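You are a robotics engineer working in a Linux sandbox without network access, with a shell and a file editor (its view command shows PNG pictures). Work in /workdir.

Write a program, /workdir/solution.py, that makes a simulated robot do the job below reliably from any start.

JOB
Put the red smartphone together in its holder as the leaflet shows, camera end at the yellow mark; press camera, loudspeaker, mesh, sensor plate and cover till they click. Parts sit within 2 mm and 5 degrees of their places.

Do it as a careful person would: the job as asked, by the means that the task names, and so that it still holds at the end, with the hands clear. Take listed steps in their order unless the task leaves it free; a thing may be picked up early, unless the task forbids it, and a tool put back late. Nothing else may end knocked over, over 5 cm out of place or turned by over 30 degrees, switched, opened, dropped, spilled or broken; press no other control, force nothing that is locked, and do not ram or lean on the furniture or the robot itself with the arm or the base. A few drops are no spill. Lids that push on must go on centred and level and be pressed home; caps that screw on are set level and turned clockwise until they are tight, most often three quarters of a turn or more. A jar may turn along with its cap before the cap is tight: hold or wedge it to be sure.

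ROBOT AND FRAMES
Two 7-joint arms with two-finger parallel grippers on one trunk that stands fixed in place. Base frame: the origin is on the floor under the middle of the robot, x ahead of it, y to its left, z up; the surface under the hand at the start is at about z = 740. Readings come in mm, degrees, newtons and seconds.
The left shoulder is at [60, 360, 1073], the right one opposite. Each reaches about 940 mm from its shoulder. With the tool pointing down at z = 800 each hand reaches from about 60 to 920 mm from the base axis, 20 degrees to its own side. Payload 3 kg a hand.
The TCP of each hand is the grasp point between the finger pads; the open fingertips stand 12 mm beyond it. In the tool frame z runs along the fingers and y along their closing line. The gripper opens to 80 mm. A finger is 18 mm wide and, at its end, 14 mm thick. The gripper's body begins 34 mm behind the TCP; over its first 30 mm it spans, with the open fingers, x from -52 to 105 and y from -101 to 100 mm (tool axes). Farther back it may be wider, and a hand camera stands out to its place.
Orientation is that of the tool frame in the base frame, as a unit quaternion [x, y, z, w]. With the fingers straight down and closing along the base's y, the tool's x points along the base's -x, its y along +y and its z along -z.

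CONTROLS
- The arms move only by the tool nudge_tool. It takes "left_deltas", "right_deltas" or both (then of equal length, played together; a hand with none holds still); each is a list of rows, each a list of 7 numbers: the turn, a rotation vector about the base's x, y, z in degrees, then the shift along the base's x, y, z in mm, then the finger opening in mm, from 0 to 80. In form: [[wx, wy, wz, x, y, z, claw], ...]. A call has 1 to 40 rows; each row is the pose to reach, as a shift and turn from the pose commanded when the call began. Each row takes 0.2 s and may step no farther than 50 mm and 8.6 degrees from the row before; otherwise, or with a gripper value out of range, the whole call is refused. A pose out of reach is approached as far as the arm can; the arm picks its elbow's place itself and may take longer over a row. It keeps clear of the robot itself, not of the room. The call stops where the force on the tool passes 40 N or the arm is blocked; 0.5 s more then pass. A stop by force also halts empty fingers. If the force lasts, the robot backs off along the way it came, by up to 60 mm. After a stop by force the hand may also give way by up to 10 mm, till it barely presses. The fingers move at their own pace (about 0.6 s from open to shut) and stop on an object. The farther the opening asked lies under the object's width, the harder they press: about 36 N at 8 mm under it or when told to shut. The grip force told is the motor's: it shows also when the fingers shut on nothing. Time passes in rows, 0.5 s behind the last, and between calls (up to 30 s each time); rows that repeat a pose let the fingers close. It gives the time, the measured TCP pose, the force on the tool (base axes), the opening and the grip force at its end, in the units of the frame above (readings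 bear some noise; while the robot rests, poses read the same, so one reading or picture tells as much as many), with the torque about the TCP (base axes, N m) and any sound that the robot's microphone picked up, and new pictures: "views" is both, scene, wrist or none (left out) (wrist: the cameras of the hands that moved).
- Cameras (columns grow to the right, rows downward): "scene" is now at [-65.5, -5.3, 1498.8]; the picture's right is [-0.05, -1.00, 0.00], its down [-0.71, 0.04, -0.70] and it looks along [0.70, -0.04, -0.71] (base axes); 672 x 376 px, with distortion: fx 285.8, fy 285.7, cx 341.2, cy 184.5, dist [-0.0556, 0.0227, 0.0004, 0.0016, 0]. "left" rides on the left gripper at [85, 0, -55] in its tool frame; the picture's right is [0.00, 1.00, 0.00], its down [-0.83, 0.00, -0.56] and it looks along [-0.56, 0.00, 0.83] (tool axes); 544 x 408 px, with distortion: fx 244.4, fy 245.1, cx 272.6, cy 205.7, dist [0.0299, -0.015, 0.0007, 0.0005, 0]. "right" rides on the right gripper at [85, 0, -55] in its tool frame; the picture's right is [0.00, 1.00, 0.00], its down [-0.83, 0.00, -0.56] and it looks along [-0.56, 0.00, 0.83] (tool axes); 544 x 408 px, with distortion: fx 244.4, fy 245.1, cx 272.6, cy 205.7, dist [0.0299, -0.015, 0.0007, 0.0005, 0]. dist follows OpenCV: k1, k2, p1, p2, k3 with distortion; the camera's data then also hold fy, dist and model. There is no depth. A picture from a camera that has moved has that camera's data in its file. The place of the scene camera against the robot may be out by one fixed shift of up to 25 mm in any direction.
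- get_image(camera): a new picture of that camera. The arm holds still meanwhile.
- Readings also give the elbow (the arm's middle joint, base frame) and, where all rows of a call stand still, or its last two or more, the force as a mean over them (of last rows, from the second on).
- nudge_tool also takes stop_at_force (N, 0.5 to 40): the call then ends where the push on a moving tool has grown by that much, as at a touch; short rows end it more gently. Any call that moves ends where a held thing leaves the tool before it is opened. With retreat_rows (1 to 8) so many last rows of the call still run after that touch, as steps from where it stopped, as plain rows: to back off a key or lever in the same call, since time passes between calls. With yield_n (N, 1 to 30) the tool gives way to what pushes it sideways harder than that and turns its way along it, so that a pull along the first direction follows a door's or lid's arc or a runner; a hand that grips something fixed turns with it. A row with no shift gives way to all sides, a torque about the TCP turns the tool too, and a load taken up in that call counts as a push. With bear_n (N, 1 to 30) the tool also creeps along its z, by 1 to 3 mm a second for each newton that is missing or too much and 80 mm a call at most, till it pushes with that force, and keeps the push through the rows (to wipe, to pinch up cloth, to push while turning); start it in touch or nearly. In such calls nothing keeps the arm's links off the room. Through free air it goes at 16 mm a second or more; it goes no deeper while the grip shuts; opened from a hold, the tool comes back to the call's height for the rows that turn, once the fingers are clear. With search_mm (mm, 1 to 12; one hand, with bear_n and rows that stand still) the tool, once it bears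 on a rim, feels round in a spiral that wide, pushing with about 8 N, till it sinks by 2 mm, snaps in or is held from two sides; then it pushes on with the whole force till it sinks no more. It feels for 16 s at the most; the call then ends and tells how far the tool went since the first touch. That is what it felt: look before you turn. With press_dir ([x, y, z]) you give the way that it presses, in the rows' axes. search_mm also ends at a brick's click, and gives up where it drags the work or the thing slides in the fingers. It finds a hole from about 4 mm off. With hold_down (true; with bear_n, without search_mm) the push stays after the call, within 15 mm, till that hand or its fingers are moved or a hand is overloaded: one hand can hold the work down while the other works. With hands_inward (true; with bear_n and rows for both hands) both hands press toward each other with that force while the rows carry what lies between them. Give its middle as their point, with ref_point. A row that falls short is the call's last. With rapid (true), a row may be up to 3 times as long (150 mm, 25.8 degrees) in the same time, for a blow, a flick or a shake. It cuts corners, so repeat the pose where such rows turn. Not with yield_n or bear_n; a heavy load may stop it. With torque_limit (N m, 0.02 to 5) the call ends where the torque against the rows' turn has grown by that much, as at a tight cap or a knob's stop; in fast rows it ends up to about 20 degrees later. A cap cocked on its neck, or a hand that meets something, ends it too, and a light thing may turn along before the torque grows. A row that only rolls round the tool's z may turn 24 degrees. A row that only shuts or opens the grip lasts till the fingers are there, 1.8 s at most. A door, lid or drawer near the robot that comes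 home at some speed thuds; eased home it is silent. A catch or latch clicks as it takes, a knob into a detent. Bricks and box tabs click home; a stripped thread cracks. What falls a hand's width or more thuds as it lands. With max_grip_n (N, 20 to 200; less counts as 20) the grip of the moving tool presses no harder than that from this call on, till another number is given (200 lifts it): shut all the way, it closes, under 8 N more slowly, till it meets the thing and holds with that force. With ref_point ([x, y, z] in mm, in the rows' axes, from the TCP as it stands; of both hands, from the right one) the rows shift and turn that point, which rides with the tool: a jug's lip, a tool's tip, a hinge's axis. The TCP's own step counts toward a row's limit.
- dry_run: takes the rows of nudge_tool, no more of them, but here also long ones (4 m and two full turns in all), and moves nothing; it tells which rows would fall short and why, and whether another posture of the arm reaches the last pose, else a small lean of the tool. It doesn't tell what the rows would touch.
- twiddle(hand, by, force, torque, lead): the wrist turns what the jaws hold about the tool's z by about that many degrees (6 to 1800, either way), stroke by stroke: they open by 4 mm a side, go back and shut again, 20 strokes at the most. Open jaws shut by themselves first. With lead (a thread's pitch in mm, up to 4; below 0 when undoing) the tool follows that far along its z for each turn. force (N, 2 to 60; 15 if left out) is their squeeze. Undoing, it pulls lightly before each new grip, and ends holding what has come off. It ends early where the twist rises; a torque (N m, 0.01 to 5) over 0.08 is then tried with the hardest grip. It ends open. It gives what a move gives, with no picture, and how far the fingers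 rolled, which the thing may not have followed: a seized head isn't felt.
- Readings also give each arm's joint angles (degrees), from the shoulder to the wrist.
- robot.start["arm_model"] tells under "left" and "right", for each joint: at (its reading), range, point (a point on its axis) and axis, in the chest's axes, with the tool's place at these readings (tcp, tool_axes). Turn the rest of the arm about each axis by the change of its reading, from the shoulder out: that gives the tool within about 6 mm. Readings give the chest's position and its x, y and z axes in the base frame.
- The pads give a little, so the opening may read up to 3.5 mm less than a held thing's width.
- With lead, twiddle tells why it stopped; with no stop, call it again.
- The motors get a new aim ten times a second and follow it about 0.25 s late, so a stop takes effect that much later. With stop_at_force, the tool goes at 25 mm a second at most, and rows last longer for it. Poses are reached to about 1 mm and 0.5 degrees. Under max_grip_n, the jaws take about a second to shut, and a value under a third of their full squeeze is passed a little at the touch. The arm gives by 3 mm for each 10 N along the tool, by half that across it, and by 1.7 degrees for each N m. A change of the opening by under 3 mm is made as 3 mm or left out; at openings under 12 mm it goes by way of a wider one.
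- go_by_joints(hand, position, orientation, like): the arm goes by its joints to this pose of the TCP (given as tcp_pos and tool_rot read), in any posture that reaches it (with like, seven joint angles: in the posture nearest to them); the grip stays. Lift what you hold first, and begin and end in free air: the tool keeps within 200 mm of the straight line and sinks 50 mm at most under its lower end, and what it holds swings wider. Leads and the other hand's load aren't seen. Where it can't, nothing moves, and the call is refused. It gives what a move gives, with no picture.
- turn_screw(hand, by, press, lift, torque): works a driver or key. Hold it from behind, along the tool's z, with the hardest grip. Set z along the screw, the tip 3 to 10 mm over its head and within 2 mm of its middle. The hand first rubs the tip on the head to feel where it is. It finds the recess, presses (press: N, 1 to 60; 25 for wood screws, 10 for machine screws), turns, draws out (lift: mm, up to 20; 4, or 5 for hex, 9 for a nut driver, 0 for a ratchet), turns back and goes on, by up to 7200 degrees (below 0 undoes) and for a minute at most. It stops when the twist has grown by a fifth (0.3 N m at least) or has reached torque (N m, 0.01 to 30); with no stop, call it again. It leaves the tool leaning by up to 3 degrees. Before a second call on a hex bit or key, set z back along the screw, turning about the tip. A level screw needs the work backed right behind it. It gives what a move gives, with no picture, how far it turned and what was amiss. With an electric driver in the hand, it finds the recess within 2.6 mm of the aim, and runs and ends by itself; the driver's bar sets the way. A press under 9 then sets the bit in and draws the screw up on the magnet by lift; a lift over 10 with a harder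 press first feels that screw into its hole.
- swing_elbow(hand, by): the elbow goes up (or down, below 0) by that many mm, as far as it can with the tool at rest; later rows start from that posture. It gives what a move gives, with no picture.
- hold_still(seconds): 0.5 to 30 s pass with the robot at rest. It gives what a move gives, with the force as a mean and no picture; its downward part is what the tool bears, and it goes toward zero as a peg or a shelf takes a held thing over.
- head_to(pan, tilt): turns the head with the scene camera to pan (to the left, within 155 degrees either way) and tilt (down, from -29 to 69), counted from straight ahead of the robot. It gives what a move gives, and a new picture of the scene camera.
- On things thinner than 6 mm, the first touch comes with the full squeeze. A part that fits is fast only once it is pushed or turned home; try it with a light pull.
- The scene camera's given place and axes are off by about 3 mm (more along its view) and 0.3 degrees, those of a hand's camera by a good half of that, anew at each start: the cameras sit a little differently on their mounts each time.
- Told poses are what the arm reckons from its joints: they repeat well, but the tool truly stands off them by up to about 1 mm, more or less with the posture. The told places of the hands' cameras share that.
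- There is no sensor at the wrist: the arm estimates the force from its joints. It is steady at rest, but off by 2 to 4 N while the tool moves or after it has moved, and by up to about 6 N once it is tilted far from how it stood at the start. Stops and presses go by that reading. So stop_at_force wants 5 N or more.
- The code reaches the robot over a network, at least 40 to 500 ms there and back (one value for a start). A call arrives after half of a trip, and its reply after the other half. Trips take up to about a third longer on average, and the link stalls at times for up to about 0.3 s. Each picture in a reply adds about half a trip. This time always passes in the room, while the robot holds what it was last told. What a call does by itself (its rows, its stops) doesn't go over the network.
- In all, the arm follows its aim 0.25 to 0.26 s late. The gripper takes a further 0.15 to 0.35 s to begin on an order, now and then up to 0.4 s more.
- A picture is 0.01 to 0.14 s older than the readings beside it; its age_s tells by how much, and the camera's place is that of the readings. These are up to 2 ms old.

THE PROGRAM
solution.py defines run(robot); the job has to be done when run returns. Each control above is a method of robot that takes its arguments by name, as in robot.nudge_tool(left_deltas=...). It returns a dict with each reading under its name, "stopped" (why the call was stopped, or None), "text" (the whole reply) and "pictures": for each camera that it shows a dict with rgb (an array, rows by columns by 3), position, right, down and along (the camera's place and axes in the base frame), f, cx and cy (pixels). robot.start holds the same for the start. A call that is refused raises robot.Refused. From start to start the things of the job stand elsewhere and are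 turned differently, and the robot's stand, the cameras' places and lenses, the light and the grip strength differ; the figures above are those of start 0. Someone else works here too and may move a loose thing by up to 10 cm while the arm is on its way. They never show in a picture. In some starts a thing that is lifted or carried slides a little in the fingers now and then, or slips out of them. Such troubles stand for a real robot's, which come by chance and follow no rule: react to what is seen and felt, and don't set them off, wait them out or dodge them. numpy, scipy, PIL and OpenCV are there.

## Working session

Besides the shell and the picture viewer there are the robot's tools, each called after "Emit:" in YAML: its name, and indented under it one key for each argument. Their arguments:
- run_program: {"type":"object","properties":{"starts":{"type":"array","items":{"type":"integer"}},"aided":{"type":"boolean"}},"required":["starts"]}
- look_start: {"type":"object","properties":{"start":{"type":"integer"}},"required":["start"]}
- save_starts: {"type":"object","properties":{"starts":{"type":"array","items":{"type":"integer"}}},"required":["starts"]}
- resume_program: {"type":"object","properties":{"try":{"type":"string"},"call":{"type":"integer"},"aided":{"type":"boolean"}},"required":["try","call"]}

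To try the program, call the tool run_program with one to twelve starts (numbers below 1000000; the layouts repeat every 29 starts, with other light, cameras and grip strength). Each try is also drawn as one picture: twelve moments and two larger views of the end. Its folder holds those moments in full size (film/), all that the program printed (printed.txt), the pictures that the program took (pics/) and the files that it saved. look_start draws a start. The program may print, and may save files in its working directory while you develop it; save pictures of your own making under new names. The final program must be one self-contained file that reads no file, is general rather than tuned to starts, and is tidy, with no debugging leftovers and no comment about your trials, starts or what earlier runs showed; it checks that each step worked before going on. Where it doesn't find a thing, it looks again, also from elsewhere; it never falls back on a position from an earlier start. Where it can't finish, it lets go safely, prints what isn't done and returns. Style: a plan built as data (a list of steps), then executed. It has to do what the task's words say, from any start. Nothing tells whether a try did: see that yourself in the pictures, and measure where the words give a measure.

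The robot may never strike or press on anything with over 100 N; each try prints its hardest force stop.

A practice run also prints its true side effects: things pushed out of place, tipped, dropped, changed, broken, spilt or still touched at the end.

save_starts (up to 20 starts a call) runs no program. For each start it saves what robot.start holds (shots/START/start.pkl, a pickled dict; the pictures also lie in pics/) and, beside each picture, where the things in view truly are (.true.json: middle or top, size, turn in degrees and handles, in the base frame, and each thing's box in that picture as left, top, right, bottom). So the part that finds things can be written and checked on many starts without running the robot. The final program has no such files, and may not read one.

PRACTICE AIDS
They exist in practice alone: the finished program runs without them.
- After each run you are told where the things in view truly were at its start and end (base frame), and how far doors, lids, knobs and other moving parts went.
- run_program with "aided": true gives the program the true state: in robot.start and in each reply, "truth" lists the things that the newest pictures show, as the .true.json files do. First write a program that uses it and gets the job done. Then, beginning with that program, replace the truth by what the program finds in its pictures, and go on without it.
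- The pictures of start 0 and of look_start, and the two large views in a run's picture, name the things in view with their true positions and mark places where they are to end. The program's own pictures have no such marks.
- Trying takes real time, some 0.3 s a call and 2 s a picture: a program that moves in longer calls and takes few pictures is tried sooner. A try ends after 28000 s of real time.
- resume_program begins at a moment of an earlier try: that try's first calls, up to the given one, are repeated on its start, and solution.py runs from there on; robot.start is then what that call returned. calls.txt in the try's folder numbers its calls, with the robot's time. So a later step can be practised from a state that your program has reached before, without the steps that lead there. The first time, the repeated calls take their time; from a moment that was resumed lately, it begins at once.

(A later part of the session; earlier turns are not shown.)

```bash
cd /workdir && ls && wc -l src/*.py && cat src/a_head.py src/b1_vision.py
```

```text
Ml.npy
Mr.npy
a1.py
base.py
dev.py
devhooks.py
geo.py
holders.pkl
lay.py
m.png
m2.png
mk.sh
mont.py
old
pics
runs
shots
show.py
solution.py
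src
start0
t1.py
t2.py
t3.py
t4.py
t5.py
t6.py
t7.py
tab.py
v1.py
v2.py
x1.py
x2.py
x3.py
x4.py
x5.py
x6.py
xc.py
xd.py
  211 src/a_head.py
  204 src/b1_vision.py
   47 src/b2_spot.py
  125 src/c_arm.py
   75 src/d_plan.py
  377 src/e_job.py
 1039 total
"""Assemble the red smartphone in its holder, in the order of the leaflet.

Every thing is known as a small 3-D model. A thing is found by drawing its model
into the hand camera's picture and moving it till drawing and picture agree. Each
part is measured where it lies, again in the fingers over its place, and once more
after it has been let go.

Units are mm, degrees and newtons; poses are 4 x 4 matrices in the base frame.
A thing's own axes: y toward the phone's camera end, x to the right of that, z up
from its foot.
"""
from collections import namedtuple
from itertools import product

import cv2
import numpy as np
from scipy import fft
from scipy.spatial.transform import Rotation

inv = np.linalg.inv


# ---------------------------------------------------------------- poses

def move(shift=(0, 0, 0), turn=(0, 0, 0)):
    """The pose with this shift and this rotation vector."""
    pose = np.eye(4)
    pose[:3, :3] = Rotation.from_rotvec(np.array(turn, float), degrees=True).as_matrix()
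    pose[:3, 3] = shift
    return pose


def level(place, yaw=0.0):
    return move(place, (0, 0, yaw))


def turn_of(pose):
    return Rotation.from_matrix(pose[:3, :3]).as_rotvec(degrees=True)


def gap_between(a, b):
    """Shift and turn from pose a to pose b, in the axes of a."""
    step = inv(a) @ b
    return np.r_[step[:3, 3], turn_of(step)]


def yaw_of(pose):
    return np.degrees(np.arctan2(pose[1, 0] - pose[0, 1], pose[0, 0] + pose[1, 1]))


def tilt_of(pose):
    return np.degrees(np.arccos(np.clip(pose[2, 2], -1, 1)))


def wrap(angle):
    return (angle + 180) % 360 - 180


def raised(pose, by):
    return move((0, 0, by)) @ pose


def at_least(pose, height):
    return raised(pose, max(0, height - pose[2, 3]))


def carry(pose, points):
    return np.asarray(points, float) @ pose[:3, :3].T + pose[:3, 3]


# ---------------------------------------------------------------- models

COLOURS = {
    'black': (24, 25, 28), 'soot': (16, 17, 20), 'slate': (36, 37, 42), 'grey': (90, 88, 95),
    'silver': (135, 132, 136), 'white': (160, 157, 162), 'glass': (25, 26, 38),
    'orange': (120, 72, 40), 'gold': (150, 115, 62), 'brass': (115, 78, 35),
    'green': (32, 70, 50), 'moss': (20, 42, 32), 'navy': (22, 32, 55), 'blue': (30, 46, 80),
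    'yellow': (150, 128, 42), 'red': (100, 30, 38), 'rose': (112, 45, 58), 'flank': (50, 55, 60)}


def outline(x, y, width, length, radius, z):
    """Corners of a level rectangle with rounded corners."""
    radius = min(radius, width / 2 - 1e-3, length / 2 - 1e-3)
    arc = np.radians([0, 22.5, 45, 67.5, 90] if radius > 0 else [45])
    return [[x + sx * (width / 2 - radius) + radius * np.cos(a + k * np.pi / 2),
             y + sy * (length / 2 - radius) + radius * np.sin(a + k * np.pi / 2), z]
            for k, (sx, sy) in enumerate([(1, 1), (-1, 1), (-1, -1), (1, -1)]) for a in arc]


def block(x, y, width, length, radius, z0, z1, top, side=None):
    """A block as patches: each is a colour and the corners of a convex body."""
    foot, lid = (outline(x, y, width, length, radius, z) for z in (z0, z1))
    return [(colour, corners) for colour, corners in ((side, foot + lid), (top, lid)) if colour]


def disc(x, y, diameter, z0, z1, top, side=None):
    return block(x, y, diameter, diameter, diameter, z0, z1, top, side)


def wall(x, y, width, length, z0, z1, peak):
    """A black wall whose top slopes up to a ridge."""
    inset = min(width, length) - 0.01
    return [('black', outline(x, y, width, length, 0, z0) + outline(x, y, width, length, 0, z1)
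             + outline(x, y, width - inset, length - inset, 0, peak))]


class Model:
    """A thing's size (width, length, height) and its patches, lowest first."""

    def __init__(self, size, blocks, symmetric=False):
        self.size, self.symmetric = np.array(size, float), symmetric
        self.patches = [(colour, np.array(corners, float)) for block in blocks for colour, corners in block]
        self.top = max(corners[:, 2].max() for _, corners in self.patches)


SIDES = (-1, 1)
FLOOR = 3.0                 # the pockets' floor over the frame's foot
RIDGE = 1.8                 # the pockets' walls over their floor
HOLDER_TOP = 12.0           # over the table
MAT_TOP = 3.0
PLINTH_TOP = 10.0


def pocket_wall(x, y, width, length):
    return wall(x, y, width, length, FLOOR, FLOOR + 0.6, FLOOR + RIDGE)


MODELS = {
    'holder': Model((110.8, 158.8, 0.0), [
        block(0, 0, 110.8, 158.8, 5, -HOLDER_TOP, 0, 'blue', 'flank'),
        block(0, 73.8, 30.1, 7.1, 0, 0, 0.1, 'yellow'),
        *[disc(46 * a, 68 * b, 5.9, 0, 1, 'white') for a in SIDES for b in SIDES],
        *[wall(31.9 * a, 58.5 * b, 4.8, 17.8, 0, 4.7, 8.3) for a in SIDES for b in SIDES],
        *[wall(25.4 * a, 65.0 * b, 17.8, 4.8, 0, 4.7, 8.3) for a in SIDES for b in SIDES]]),
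    'frame': Model((58.0, 124.0, FLOOR), [
        block(0, 0, 58, 124, 8.1, 0, 1.6, 'slate', 'flank'),
        block(0, 0, 54.4, 120.6, 6.2, 1.6, FLOOR, 'grey', 'slate'),
        block(-9, -9.7, 22, 40, 0, FLOOR, FLOOR, 'soot'),
        block(14, -9.7, 7, 54, 0, FLOOR, FLOOR, 'orange'),
        *[pocket_wall(0, 59.65 * a, 44, 1.1) for a in SIDES],
        *[pocket_wall(26.65 * a, 0, 1.1, 110) for a in SIDES],
        *[pocket_wall(0, y, 53.3, 2) for y in (44.5, 19.7, -39.1)],
        *[pocket_wall(25.4 * a, 32.1, 2, 24.8) for a in SIDES],
        *[pocket_wall(x, 52.1, 2, 15.1) for x in (-0.3, 13.85)],
        pocket_wall(0.3, -49.4, 2, 20.5)]),
    'camera': Model((23.8, 12.8, 4.4), [
        block(0, 0, 23.8, 12.8, 3.5, 0, 4.4, 'black', 'soot'),
        disc(5.5, 0, 6.6, 4.4, 6.6, 'silver', 'flank'), disc(-5.5, 0, 9.4, 4.4, 6.6, 'silver', 'flank'),
        disc(5.5, 0, 3.5, 6.6, 6.6, 'glass'), disc(-5.5, 0, 6.4, 6.6, 6.6, 'glass')]),
    'earpiece': Model((11.4, 12.8, 5.0), [
        block(0, 0, 11.4, 12.8, 1, 0, 5, 'silver', 'flank'),
        block(0, 0, 2.9, 8.9, 1.2, 5, 5, 'soot')], True),
    'motor': Model((10.4, 12.8, 5.0), [
        block(0, 0, 10.4, 12.8, 3.3, 0, 5, 'gold', 'flank'),
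        disc(0, 0, 7.2, 5, 5, 'brass'), disc(0, 0, 5.8, 5, 5, 'gold')], True),
    'loudspeaker': Model((24.0, 18.2, 4.0), [
        block(0, 0, 23.9, 18.1, 3.4, 0, 4, 'slate', 'black'),
        block(0, -4.15, 19, 4.4, 0, 4, 4, 'soot'),
        *[block(0, -4.15 + 3.85 * a, 17.9, 0.9, 0, 4, 4.3, None, 'black') for a in SIDES],
        *[block(10.9 * a, -4.15, 0.9, 5.4, 0, 4, 4.3, None, 'black') for a in SIDES],
        block(0, 4.47, 14.75, 6.7, 0.3, 4, 4.85, 'silver', 'flank')]),
    'mesh': Model((20.0, 5.8, 3.0), [
        block(0, 0, 20, 5.8, 1.35, 0, 3, 'black', 'soot'),
        *[block(2.38 * k, 0, 1.4, 2.6, 0, 3, 3, 'grey') for k in range(-3, 4)]], True),
    'port board': Model((24.6, 18.2, 4.0), [
        block(0, 0, 24.6, 18.2, 3.2, 0, 1.1, 'moss', 'moss'),
        block(0, 5.43, 22.2, 7.25, 0, 1.1, 3.8, 'green', 'moss'),
        block(-6.36, -5.2, 6.1, 7.3, 0.8, 1.1, 3.9, 'black', 'soot'),
        block(4, -5.2, 9.05, 7.4, 1.2, 1.1, 4.1, 'silver', 'flank'),
        block(3, 5.4, 10.1, 3.2, 0.4, 3.8, 4.3, 'gold')]),
    'main board': Model((48.0, 22.0, 3.5), [
        block(0, 0, 48, 22, 0.8, 0, 1, 'navy', 'navy'),
        block(4.37, 3, 9, 9, 0, 1, 1.5, 'soot', 'soot'),
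        block(18.35, 0, 11.15, 19.3, 0.5, 1, 3.5, 'orange', 'slate'),
        block(-13.9, 0, 20.25, 19.3, 0.5, 1, 3.5, 'silver', 'flank')]),
    'sensor plate': Model((51.4, 22.0, 2.2), [
        *[block(25.2 * a, 0, 1, 20.2, 0, -2, 0, None, 'black') for a in SIDES],
        block(0, 0, 51.4, 22, 1.4, 0, 2.2, 'slate', 'black'),
        block(-19.14, 0, 3.57, 16.2, 0, 2.2, 2.2, 'orange'), block(-12, 0, 13, 3.57, 0, 2.2, 2.2, 'orange'),
        block(0, 0, 12.2, 14.2, 5.05, 2.2, 2.65, 'white')]),
    'battery': Model((51.4, 56.0, 5.6), [
        block(0, 0, 51.4, 56, 1.4, 0, 5.6, 'white', 'silver'),
        block(0, 24.9, 51.4, 6.2, 0, 5.6, 5.6, 'orange')]),
    'cover': Model((58.0, 124.0, 9.8), [
        block(0, 0, 58, 124, 8.1, 0, 9.8, 'red', 'flank'),
        disc(-19, 52.3, 9, 9.8, 9.8, 'black'), disc(-8, 52.3, 6.2, 9.8, 9.8, 'black'),
        block(0, 31.7, 10.8, 14, 4.6, 9.8, 9.8, 'rose')]),
}

TIP = 12.0                  # fingertips beyond the TCP
FINGER_WIDTH = 18.0
FINGER_THICK = 14.0
DOWN = move(turn=(0, 180, 0))   # fingers straight down, hand camera on the robot's side
TIPS = move((0, 0, TIP)) @ DOWN  # tool to the point between the fingertips; its z runs back up the fingers


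def finger_model(gap):
    """The black pads and the metal behind them, from the point between the fingertips."""
    def patch(colour, side, xs, profile):
        return colour, [[x, side * (gap / 2 + y), z] for x in xs for y, z in profile]

    near, far, low, high = -9.1, 9.95, 2.95, 16.75
    fingers = []
    for a in SIDES:
        pad = patch('black', a, (near, far), [(0.7, low), (9.3, low), (9.3, high), (0.7, high)])
        dome = patch('black', a, (near + 3.6, far - 3.6), [(0, 0.65), (0, 19.05)])
        fingers.append([patch('silver', a, [near], [(7, low), (14, low), (14.15, high), (7, high)]),
                        patch('white', a, (near, far), [(7.3, high), (18.3, high + 9)]),
                        ('black', pad[1] + dome[1]),
                        patch('slate', a, (near, far), [(0.7, high), (9.3, high)])])
    return Model((FINGER_WIDTH, gap + 2 * FINGER_THICK, high), fingers)

# ---------------------------------------------------------------- pictures

def told_camera(picture):
    axes = np.stack([picture['right'], picture['down'], picture['along']], axis=1)
    return move(picture['position'], Rotation.from_matrix(axes).as_rotvec(degrees=True))


class Shot:
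    """A picture without distortion and its camera's pose; for a hand's camera also the fingers' pose and gap."""

    def __init__(self, picture, camera, tips=None, gap=80.0):
        self.lens = np.array([[picture['f'], 0, picture['cx']],
                              [0, picture.get('fy', picture['f']), picture['cy']], [0, 0, 1]])
        height, width = picture['rgb'].shape[:2]
        maps = cv2.initUndistortRectifyMap(self.lens, np.array(picture.get('dist', np.zeros(5)), float),
                                           None, self.lens, (width, height), cv2.CV_32FC1)
        self.rgb = cv2.remap(picture['rgb'].astype(np.float32), *maps, cv2.INTER_CUBIC,
                             borderMode=cv2.BORDER_REPLICATE)
        self.camera, self.tips, self.gap = camera, tips, gap
        inside = (maps[0] > 2) & (maps[0] < width - 3) & (maps[1] > 2) & (maps[1] < height - 3)
        self.open_view = self.clear = inside    # all but the hand, with and without the fingertips
        if tips is None:
            return
        hand = np.zeros(inside.shape, np.uint8)
        hand[int(self.pixels(carry(tips, [40, 0, 45]))[1]) - 3:] = 1
        for a in SIDES:
            link = [[x, a * (gap / 2 + y), z] for x in (-11, 11) for y, z in ((9, 19), (16, 15), (16, 46), (45, 40))]
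            fill_hull(hand, self.pixels(carry(tips, link)))
        self.open_view = inside & (hand == 0)
        for _, points in faces(self, finger_model(gap), tips):
            fill_hull(hand, points)
        self.clear = inside & (grown(hand, 2) == 0)

    def matrix(self, pose):
        return self.lens @ (inv(self.camera) @ pose)[:3]

    def pixels(self, points):
        image = carry(inv(self.camera), points) @ self.lens.T
        return image[..., :2] / np.maximum(image[..., 2:], 1e-3)

    def from_above(self, centre, size, scale):
        """The level plane through centre, seen from above: picture, what of it is seen, pixel to base xy."""
        to_base = np.array([[1, 0, centre[0] * scale - size / 2], [0, -1, centre[1] * scale + size / 2], [0, 0, scale]]) / scale
        plane = self.matrix(move((0, 0, centre[2])))[:, [0, 1, 3]] @ to_base
        flags = cv2.INTER_LINEAR | cv2.WARP_INVERSE_MAP
        seen = cv2.warpPerspective(self.clear.astype(np.float32), plane, (size, size), flags=flags) > 0.99
        columns, rows = np.meshgrid(np.arange(size), np.arange(size))
        seen &= plane[2, 0] * columns + plane[2, 1] * rows + plane[2, 2] > 0
        image = cv2.warpPerspective(self.rgb, plane, (size, size), flags=flags)
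        return cv2.GaussianBlur(image, (0, 0), 0.7), seen, to_base


def fill_hull(mask, points):
    hull = cv2.convexHull(np.clip(points, -3000, 3000).astype(np.float32))
    cv2.fillConvexPoly(mask, np.round(hull).astype(np.int32), 1)


def grown(mask, by):
    return cv2.dilate(mask, cv2.getStructuringElement(cv2.MORPH_ELLIPSE, (2 * by + 1, 2 * by + 1)))


def project_faces(matrix, model):
    """The model's patches in pixels, in drawing order."""
    images = [(colour, corners @ matrix[:, :3].T + matrix[:, 3]) for colour, corners in model.patches]
    return [(colour, (image[:, :2] / np.maximum(image[:, 2:], 1e-3)).astype(np.float32)) for colour, image in images]


def faces(shot, model, pose):
    return project_faces(shot.matrix(pose), model)


def draw(patches, box, sharpness=1.25):
    """Each colour's share of each pixel in the box, and the share that no patch covers."""
    left, top, width, height = box
    shares, rest = {}, np.ones((height, width), np.float32)
    for colour, points in reversed(patches):
        share = shares.setdefault(colour, np.zeros_like(rest))
        x0, y0 = np.maximum(np.floor(points.min(axis=0)) - 3, (left, top)).astype(int)
        x1, y1 = np.minimum(np.ceil(points.max(axis=0)) + 4, (left + width, top + height)).astype(int)
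        if x0 >= x1 or y0 >= y1:
            continue
        hull = cv2.convexHull(points)[:, 0]
        edges = np.roll(hull, -1, axis=0) - hull
        lengths = np.hypot(*edges.T)
        real = lengths > 0.01
        if real.sum() < 3:
            continue
        normals = np.stack([-edges[real, 1], edges[real, 0]], axis=1) / lengths[real, None]
        by_row = normals[:, 1:] * np.arange(y0, y1, dtype=np.float32) - (normals * hull[real]).sum(1, keepdims=True)
        by_column = normals[:, :1] * np.arange(x0, x1, dtype=np.float32)
        depth = (by_row[:, :, None] + by_column[:, None, :]).min(axis=0)
        window = np.s_[y0 - top:y1 - top, x0 - left:x1 - left]
        cover = (0.5 + 0.5 * np.tanh(depth * np.float32(sharpness))) * rest[window]
        share[window] += cover
        rest[window] -= cover
    return shares, rest


class Comparison:
    """One picture against the drawing of a thing in front of its scenery."""

    def __init__(self, shot, model, pose, behind, before, held, blur):
        self.shot, self.model, self.blur = shot, model, blur
        region = np.zeros(shot.clear.shape, np.uint8)
        for _, points in faces(shot, model, pose):
            fill_hull(region, points)
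        hidden = np.zeros_like(region)
        for other, its_pose in before:
            for _, points in faces(shot, other, its_pose):
                fill_hull(hidden, points)
        region = grown(region, int(4 + 2 * blur)) & (shot.open_view if held else shot.clear) & (1 - grown(hidden, 2))
        self.pixels = int(region.sum())
        if self.pixels < 80:
            return
        self.box = left, top, width, height = cv2.boundingRect(region)
        self.mask = region[top:top + height, left:left + width].astype(np.float32)
        self.used = self.mask > 0
        self.norms = [self.smooth(self.mask, s) + 1e-6 for s in (blur, 3 + 2 * blur)]
        self.seen = self.edges(shot.rgb[top:top + height, left:left + width])
        backdrop, bare = draw([], self.box)
        layers = []
        for other, its_pose in reversed(behind):
            backdrop, rest = draw(faces(shot, other, its_pose), self.box)
            layers += [share * bare for share in backdrop.values() if (share * bare).sum() > 2]
            bare = bare * rest
        self.backdrop = np.stack(layers + [bare], axis=2)

    @staticmethod
    def smooth(image, sigma):
        return cv2.GaussianBlur(image, (0, 0), sigma).reshape(image.shape) if sigma else image

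    def edges(self, image):
        """Band-pass within the mask, so that soft shadows count for little."""
        image = image * self.mask[..., None]
        fine = self.smooth(image, self.blur) / self.norms[0][..., None]
        return (fine - 0.9 * self.smooth(image, 3 + 2 * self.blur) / self.norms[1][..., None])[self.used].astype(float)

    def layers(self, pose):
        shares, rest = draw(faces(self.shot, self.model, pose), self.box)
        return list(shares), np.concatenate([np.stack(list(shares.values()), axis=2),
                                             self.backdrop * rest[..., None]], axis=2)

    def linearise(self, pose, axes):
        """Normal equations for a small move along the axes, and how much of the picture the thing explains."""
        names, layers = self.layers(pose)
        basis, own = self.edges(layers), len(names)
        usual = np.array([COLOURS[name] for name in names], float)
        rest = np.linalg.pinv(basis[:, own:], 1e-4)
        drawn = basis[:, :own] @ usual
        drawn -= basis[:, own:] @ (rest @ drawn)
        gain = np.clip((drawn * self.seen).sum() / ((drawn ** 2).sum() + 1e-6), 0.4, 3.0)
        misfit = ((self.seen - basis[:, own:] @ (rest @ self.seen) - gain * drawn) ** 2).sum()
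        scenery = self.edges(self.backdrop)
        without = ((self.seen - scenery @ (np.linalg.pinv(scenery, 1e-4) @ self.seen)) ** 2).sum()
        pull = np.r_[np.full(own, 0.3 + self.blur), np.full(basis.shape[1] - own, 0.01)]
        wanted = np.vstack([gain * usual, np.full((basis.shape[1] - own, 3), 60.0)])
        weight = np.ones(len(basis))
        for _ in range(3):
            solve = inv(basis.T @ (basis * weight[:, None]) + np.diag(pull))
            colours = solve @ (basis.T @ (self.seen * weight[:, None]) + pull[:, None] * wanted)
            error = self.seen - basis @ colours
            squares = (error ** 2).mean(axis=1)
            weight = 1 / (1 + squares / ((9 * gain) ** 2 + 4 * self.blur * squares.mean()))
        slopes = []
        for axis in axes:
            step = np.eye(6)[axis] * 0.05
            change = (self.layers(pose @ move(step[:3], step[3:]))[1] - layers) @ colours.astype(np.float32)
            slope = self.edges(change) / 0.05
            slopes.append((slope - basis @ (solve @ (basis.T @ (slope * weight[:, None])))).ravel())
        slopes = np.array(slopes).reshape(len(axes), error.size)
        weighted = slopes * np.repeat(weight, 3) / (20 * gain) ** 2
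        return weighted @ slopes.T, weighted @ error.ravel(), misfit, without


Fit = namedtuple('Fit', 'pose score')
ROUGH = (5.0, 4.0, 3.0, 2.0, 1.4, 0.8, 0, 0)
FINE = (2.0, 1.2, 0.6, 0, 0)
QUICK = (2.0, 1.0, 0.5)
GRAIN = 60.0                # the contrast of a bare surface, per pixel


def fit(shots, model, guess, spread, behind=(), before=(), held=False, blurs=FINE):
    """The pose near the guess at which the model looks most like the pictures.

    spread tells how far the guess may be off along and about the thing's own axes (0 holds an axis).
    The score is the part of the contrast in the thing's region that the thing explains.
    """
    spread = np.array(spread, float)
    axes = np.flatnonzero(spread)
    pose, score = guess, 0.0
    for blur in blurs:
        views = [Comparison(shot, model, pose, behind, before, held, blur) for shot in shots]
        terms = [view.linearise(pose, axes) for view in views if view.pixels >= 80]
        if not terms:
            return Fit(guess, 0.0)
        stiffness, force, misfit, without = (sum(term) for term in zip(*terms))
        step = np.zeros(6)
        step[axes] = np.linalg.solve(stiffness + np.diag(spread[axes] ** -2),
                                     force - gap_between(guess, pose)[axes] / spread[axes] ** 2)
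        step /= max(1.0, np.abs(step[:3]).max() / (1 + blur), np.abs(step[3:]).max() / 5)
        pose, score = pose @ move(step[:3], step[3:]), 1 - misfit / without
    return Fit(pose, score)
```

```bash
cd /workdir && cat src/b2_spot.py src/c_arm.py src/d_plan.py
```

```text
def spot(views, model, height, span, detail=1, count=3):
    """The level poses at which the model, seen from above, best matches the pictures; the best first.

    Each view is a shot and the place round which to search it, as far as span.
    """
    scale = detail * min(1.0, 15 / np.sqrt(model.size[0] * model.size[1]) + 0.1)
    margin = max(4.0, 3 / scale)
    half = int((np.hypot(*model.size[:2]) / 2 + margin) * scale) + 2
    size = fft.next_fast_len(2 * int(span * scale + half), real=True)
    images, seen, to_base = map(np.array, zip(*(
        shot.from_above((*centre[:2], height + model.size[2]), size, scale) for shot, centre in views)))
    images = np.moveaxis(images, 3, 0) * seen
    colours, power, seen = (fft.rfft2(field.astype(np.float32)) for field in (images, (images ** 2).sum(axis=0), seen))

    def mask(kernel):
        return fft.rfft2(kernel.astype(np.float32), (size, size)).conj()[..., None, :, :]

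    def sums(spectrum):
        return fft.irfft2(spectrum, (size, size))[..., :size - 2 * half, :size - 2 * half]

    best, best_yaw = np.zeros((2, len(views), size - 2 * half, size - 2 * half), np.float32)
    for yaw in range(0, 180 if model.symmetric else 360, 10 // detail):
        view = np.array([[scale, 0, 0, half], [0, -scale, 0, half], [0, 0, 0, 1]]) @ level((0, 0, 0), yaw)
        shares, rest = draw(project_faces(view, model), (0, 0, 2 * half + 1, 2 * half + 1), 0.8)
        window = grown((rest < 0.5).astype(np.uint8), int(margin * scale))
        drawn = sum(np.multiply.outer(COLOURS[name], share) for name, share in shares.items())
        # Within the window the picture is taken as gain * drawn + rest * ground, with any colour for the ground.
        whole = mask(window)
        area, total = np.maximum(sums(seen * whole), 1), sums(power * whole)
        ground, ground_area = sums(colours * mask(window * rest)), np.maximum(sums(seen * mask(window * rest ** 2)), 1)
        shared = sums(seen * mask(window * rest * drawn))
        match = sums((colours * mask(window * drawn)).sum(axis=0)) - (shared * ground).sum(axis=0) / ground_area
        strength = sums(seen * mask(window * (drawn ** 2).sum(axis=0))) - (shared ** 2).sum(axis=0) / ground_area
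        gain = np.clip(match / np.maximum(strength, 1), 0.7, 2.2)
        misfit = total - (ground ** 2).sum(axis=0) / ground_area - 2 * gain * match + gain ** 2 * strength
        contrast = total - (sums(colours * whole) ** 2).sum(axis=0) / area
        score = (contrast - misfit) / (np.abs(contrast) + GRAIN * area) * np.clip(2.5 * area / int(window.sum()) - 1.5, 0, 1)
        best_yaw[score > best] = yaw
        best = np.maximum(best, score)
    found = []
    for scores, yaws, plane, _ in [(*view, n) for view in zip(best, best_yaw, to_base) for n in range(count)]:
        row, column = map(int, np.unravel_index(scores.argmax(), scores.shape))
        place = (plane @ (column + half, row + half, 1))[:2]
        found.append(Fit(level((*place, height), yaws[row, column]), float(scores[row, column])))
        cv2.circle(scores, (column, row), half, 0, -1)
    return sorted(found, key=lambda lead: -lead.score)


# ---------------------------------------------------------------- arms

ROW_SHIFT, ROW_TURN = 45.0, 8.0     # the longest step of one row
WRIST_BACK, WRIST_SIDE, STRETCH = 219.0, 88.0, 712.0    # wrist from the fingertips; its reach from the shoulder
YAW_RANGE = {'left': (-200, 110), 'right': (-110, 200)}  # from the direction in which the arm points


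class Trouble(Exception):
    """A try that has to be begun again."""


def swing_and_yaw(tips):
    """The fingers' lean from upright, as a rotation vector, and their yaw."""
    axis = np.cross([0, 0, 1], tips[:3, 2])
    swing = axis / (np.linalg.norm(axis) + 1e-12) * tilt_of(tips)
    return swing, yaw_of(move(turn=-swing) @ tips)


class Arm:
    """One arm, steered by the pose of the point between its fingertips."""

    def __init__(self, robot, side):
        self.robot, self.side = robot, side
        start = robot.start
        self.shoulder = (np.array(start['chest position'])
                         + np.array(start['arm_model'][side]['point'][1]) @ np.array(start['chest axes']))
        self.note(start)
        self.aim, self.opening = self.tips, 80.0     # as last commanded
        self.mount = inv(self.tips) @ told_camera(start['pictures'][side])

    def note(self, reply):
        def reading(name):
            return np.array(reply[f'{self.side}_{name}'], float)

        tool = move(reading('tcp_pos'), Rotation.from_quat(reading('tool_rot')).as_rotvec(degrees=True))
        self.reply, self.tips = reply, tool @ TIPS
        self.gap, self.force = float(reading('grip_width')), reading('ft_force')

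    def wrist_yaw(self, tips):
        """The yaw of this pose as the wrist would count it, and how far that is inside the wrist's range."""
        toward = tips[:2, 3] + WRIST_BACK * tips[:2, 2] - self.shoulder[:2]
        low, high = np.degrees(np.arctan2(toward[1], toward[0])) + np.array(YAW_RANGE[self.side])
        middle = (low + high) / 2
        offset = wrap(swing_and_yaw(tips)[1] - middle)
        return middle + offset, high - middle - abs(offset)

    def reaches(self, tips):
        shoulder = carry(inv(tips), self.shoulder)
        stretch = np.hypot(shoulder[2] - WRIST_BACK, np.hypot(*shoulder[:2]) - WRIST_SIDE)
        return stretch <= STRETCH and self.wrist_yaw(tips)[1] >= 0

    def line(self, start, end, step=ROW_SHIFT):
        """Poses from start to end, the wrist turning the way that it can."""
        a, b = (np.r_[pose[:3, 3], swing_and_yaw(pose)[0], self.wrist_yaw(pose)[0]] for pose in (start, end))
        turn = np.linalg.norm(b[3:6] - a[3:6]) + abs(b[6] - a[6])
        count = int(np.ceil(max(np.linalg.norm(b[:3] - a[:3]) / step, turn / ROW_TURN, 1)))
        return [move(p[:3], p[3:6]) @ level((0, 0, 0), p[6]) for p in np.linspace(a, b, count + 1)[1:]]

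    def play(self, poses, opening=None, **options):
        """Run through the poses; ends early where the robot stops the call."""
        self.opening = self.opening if opening is None else float(np.clip(opening, 0, 80))
        while poses:
            now, rows = self.aim @ inv(TIPS), []
            for self.aim in poses[:40]:
                tool = self.aim @ inv(TIPS)
                rows.append([*turn_of(tool @ inv(now)), *(tool[:3, 3] - now[:3, 3]), self.opening])
                if np.linalg.norm(rows[-1][:3]) > 150:
                    break
            poses = poses[len(rows):]
            self.note(self.robot.nudge_tool(**{f'{self.side}_deltas': np.round(rows, 3).tolist()},
                                            **{k: v for k, v in options.items() if k != 'views' or not poses}))
            # The robot does not tell its commanded pose; the arm scatters round it by half a millimetre.
            miss = gap_between(self.aim, self.tips)
            lost = self.reply['stopped'] or np.abs(miss[:3]).max() > 2 or np.abs(miss[3:]).max() > 0.8
            self.aim = self.tips if lost else self.aim @ move(0.25 * miss[:3])
            if self.reply['stopped']:
                break
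        return self.reply

    def go(self, *stations, opening=None, step=ROW_SHIFT, rest=0, **options):
        """Move through free air, from station to station."""
        poses = [self.aim]
        for station in stations:
            if np.abs(gap_between(poses[-1], station)).max() > 0.8:
                poses += self.line(poses[-1], station, step) + [station]
        for _ in range(3):
            self.play(poses[1:-1] + [stations[-1]] * (1 + rest), opening, **options)
            if self.reply['stopped']:
                raise Trouble(f"the {self.side} arm was stopped ({self.reply['stopped']})")
            if np.abs(gap_between(self.tips, stations[-1])).max() < 2:
                return
            poses = [self.aim] + self.line(self.aim, stations[-1], step) + [stations[-1]]
        raise Trouble(f'the {self.side} arm fell short')

    def grip(self, opening, **options):
        self.play([self.aim] * 5, opening, **options)

    def settle(self, target, tolerance):
        """Come down onto the target till the arm happens to stop close to it; False if the hand is held up."""
        poses = self.line(self.aim, target, 3.0)
        for slack in np.linspace(1, 2, 10):
            self.play(poses + [target], stop_at_force=12)
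            miss = gap_between(target, self.tips)[:3]
            if self.reply['stopped'] or miss[2] > 1.1:
                return False
            if (np.abs(miss) < slack * np.array(tolerance)).all():
                break
            poses = [raised(target, 2.5), target]
        return True

    def shot(self):
        pictures = self.reply.get('pictures') or {}
        if self.side not in pictures:
            pictures = self.robot.get_image(camera=self.side)['pictures']
        return Shot(pictures[self.side], self.tips @ self.mount, self.tips, self.gap)

    def calibrate(self, pictures):
        """Shift the camera on its mount till the open fingers appear where they are."""
        for blurs in (ROUGH, FINE):
            shots = [Shot(picture, self.mount, np.eye(4), gap) for picture, gap in pictures]
            seen = fit(shots, finger_model(pictures[0][1]), np.eye(4), [20, 20, 20, 0, 0, 0], held=True, blurs=blurs)
            self.mount = inv(seen.pose) @ self.mount
        return seen.score


# ---------------------------------------------------------------- the plan

# seat: the part's place on the frame (the frame's own is in the holder).
# across: the fingers take it by its sides, else by its ends.
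# offset: how far off its middle they take it, to clear its neighbours and the holder's brackets.
# height: the fingertips over its foot.  hinge: how far its far edge is tipped up as it is set in.
Step = namedtuple('Step', 'part seat across offset height hinge clicks')
PLAN = [
    Step('frame', (0, 0, 0), True, 0, 0.4, 0, False),
    Step('camera', (-13.7, 52.3, FLOOR), False, 6.7, 2.0, 0, True),
    Step('earpiece', (6.8, 52.3, FLOOR), False, 0, 2.2, 0, False),
    Step('motor', (20.5, 52.3, FLOOR), False, 1.8, 2.8, 7, False),
    Step('loudspeaker', (13.7, -49.6, FLOOR), False, -6.7, 1.8, 0, True),
    Step('mesh', (13.7, -53.75, FLOOR + 4), False, -3, 1.2, 0, True),
    Step('port board', (-13.4, -49.6, FLOOR), False, 6, 1.8, 0, False),
    Step('main board', (0, 32.1, FLOOR), True, 0, 1.6, 0, False),
    Step('sensor plate', (0, 32.1, FLOOR + 3.6), True, 0, -0.8, 0, True),
    Step('battery', (0, -9.7, FLOOR), True, 0, 2.5, 0, False),
    Step('cover', (0, 0, 1.6), True, 0, 4.2, 0, True),
]

TABLE = 740.0
HOVER = TABLE + 28          # the hand passes over everything at this height
TRAVEL = TABLE + 36
LOWEST_EDGE = 8.3           # of a leaning finger, from its middle
LEANS = range(-15, 31, 5)   # about the closing line; below 0 the camera goes down
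BACK_OF_BENCH = 170.0       # behind the holder's middle, where the leaflet leans
TRIES = 8

# hold: the fingertips on the part.  tips: their pose as it is picked up.  hinge: None if the seat is out of reach.
Grip = namedtuple('Grip', 'arm hold tips opening hinge')
Obstacle = namedtuple('Obstacle', 'pose size top')


def hand_points(opening):
    """Points on the underside of the fingers and of the gripper's body."""
    fingers = [[x, a * (opening / 2 + y), 0] for a in SIDES for x in (-9, 0, 9) for y in (0, 7, FINGER_THICK)]
    return np.array(fingers + [[x, y, 46] for x in (-105, -50, 0, 52) for y in range(-100, 101, 25)])


def clear_of(tips, opening, height):
    """The pose, raised if need be till all of the hand is above the height."""
    return raised(tips, max(0, height - carry(tips, hand_points(opening))[:, 2].min()))


def touches(points, obstacle):
    local = carry(inv(obstacle.pose), points)
    return bool(((np.abs(local[:, :2]) < obstacle.size[:2] / 2 + 1).all(axis=1) & (points[:, 2] < obstacle.top + 1)).any())


def hinged(model, angle):
    """A part tipped about its near edge."""
    edge = move((0, model.size[1] / 2, 0))
    return inv(edge) @ move(turn=(angle, 0, 0)) @ edge


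def ways_to_hold(step):
    """The fingertips' poses on a part, each with what it costs."""
    spare = MODELS[step.part].size[1] / 2 - 24
    offsets = np.linspace(-spare, spare, 5) if spare > 10 else [step.offset]
    for flip, lean, offset in product((0, 180), LEANS, offsets):
        height = step.height + LOWEST_EDGE * abs(np.sin(np.radians(lean)))
        upright = level((0, offset, height), flip + 90) if step.across else level((offset, 0, height), flip)
        yield upright @ move(turn=(0, lean, 0)), abs(lean) + 0.2 * abs(offset - step.offset)


def edge_lift(model, pose):
    """How far its tilt lifts a thing's highest corner over its middle."""
    return float(np.abs(pose[2, :2]) @ model.size[:2] / 2)


def flattened(pose, height=None):
    return level((*pose[:2, 3], pose[2, 3] if height is None else height), yaw_of(pose))
```

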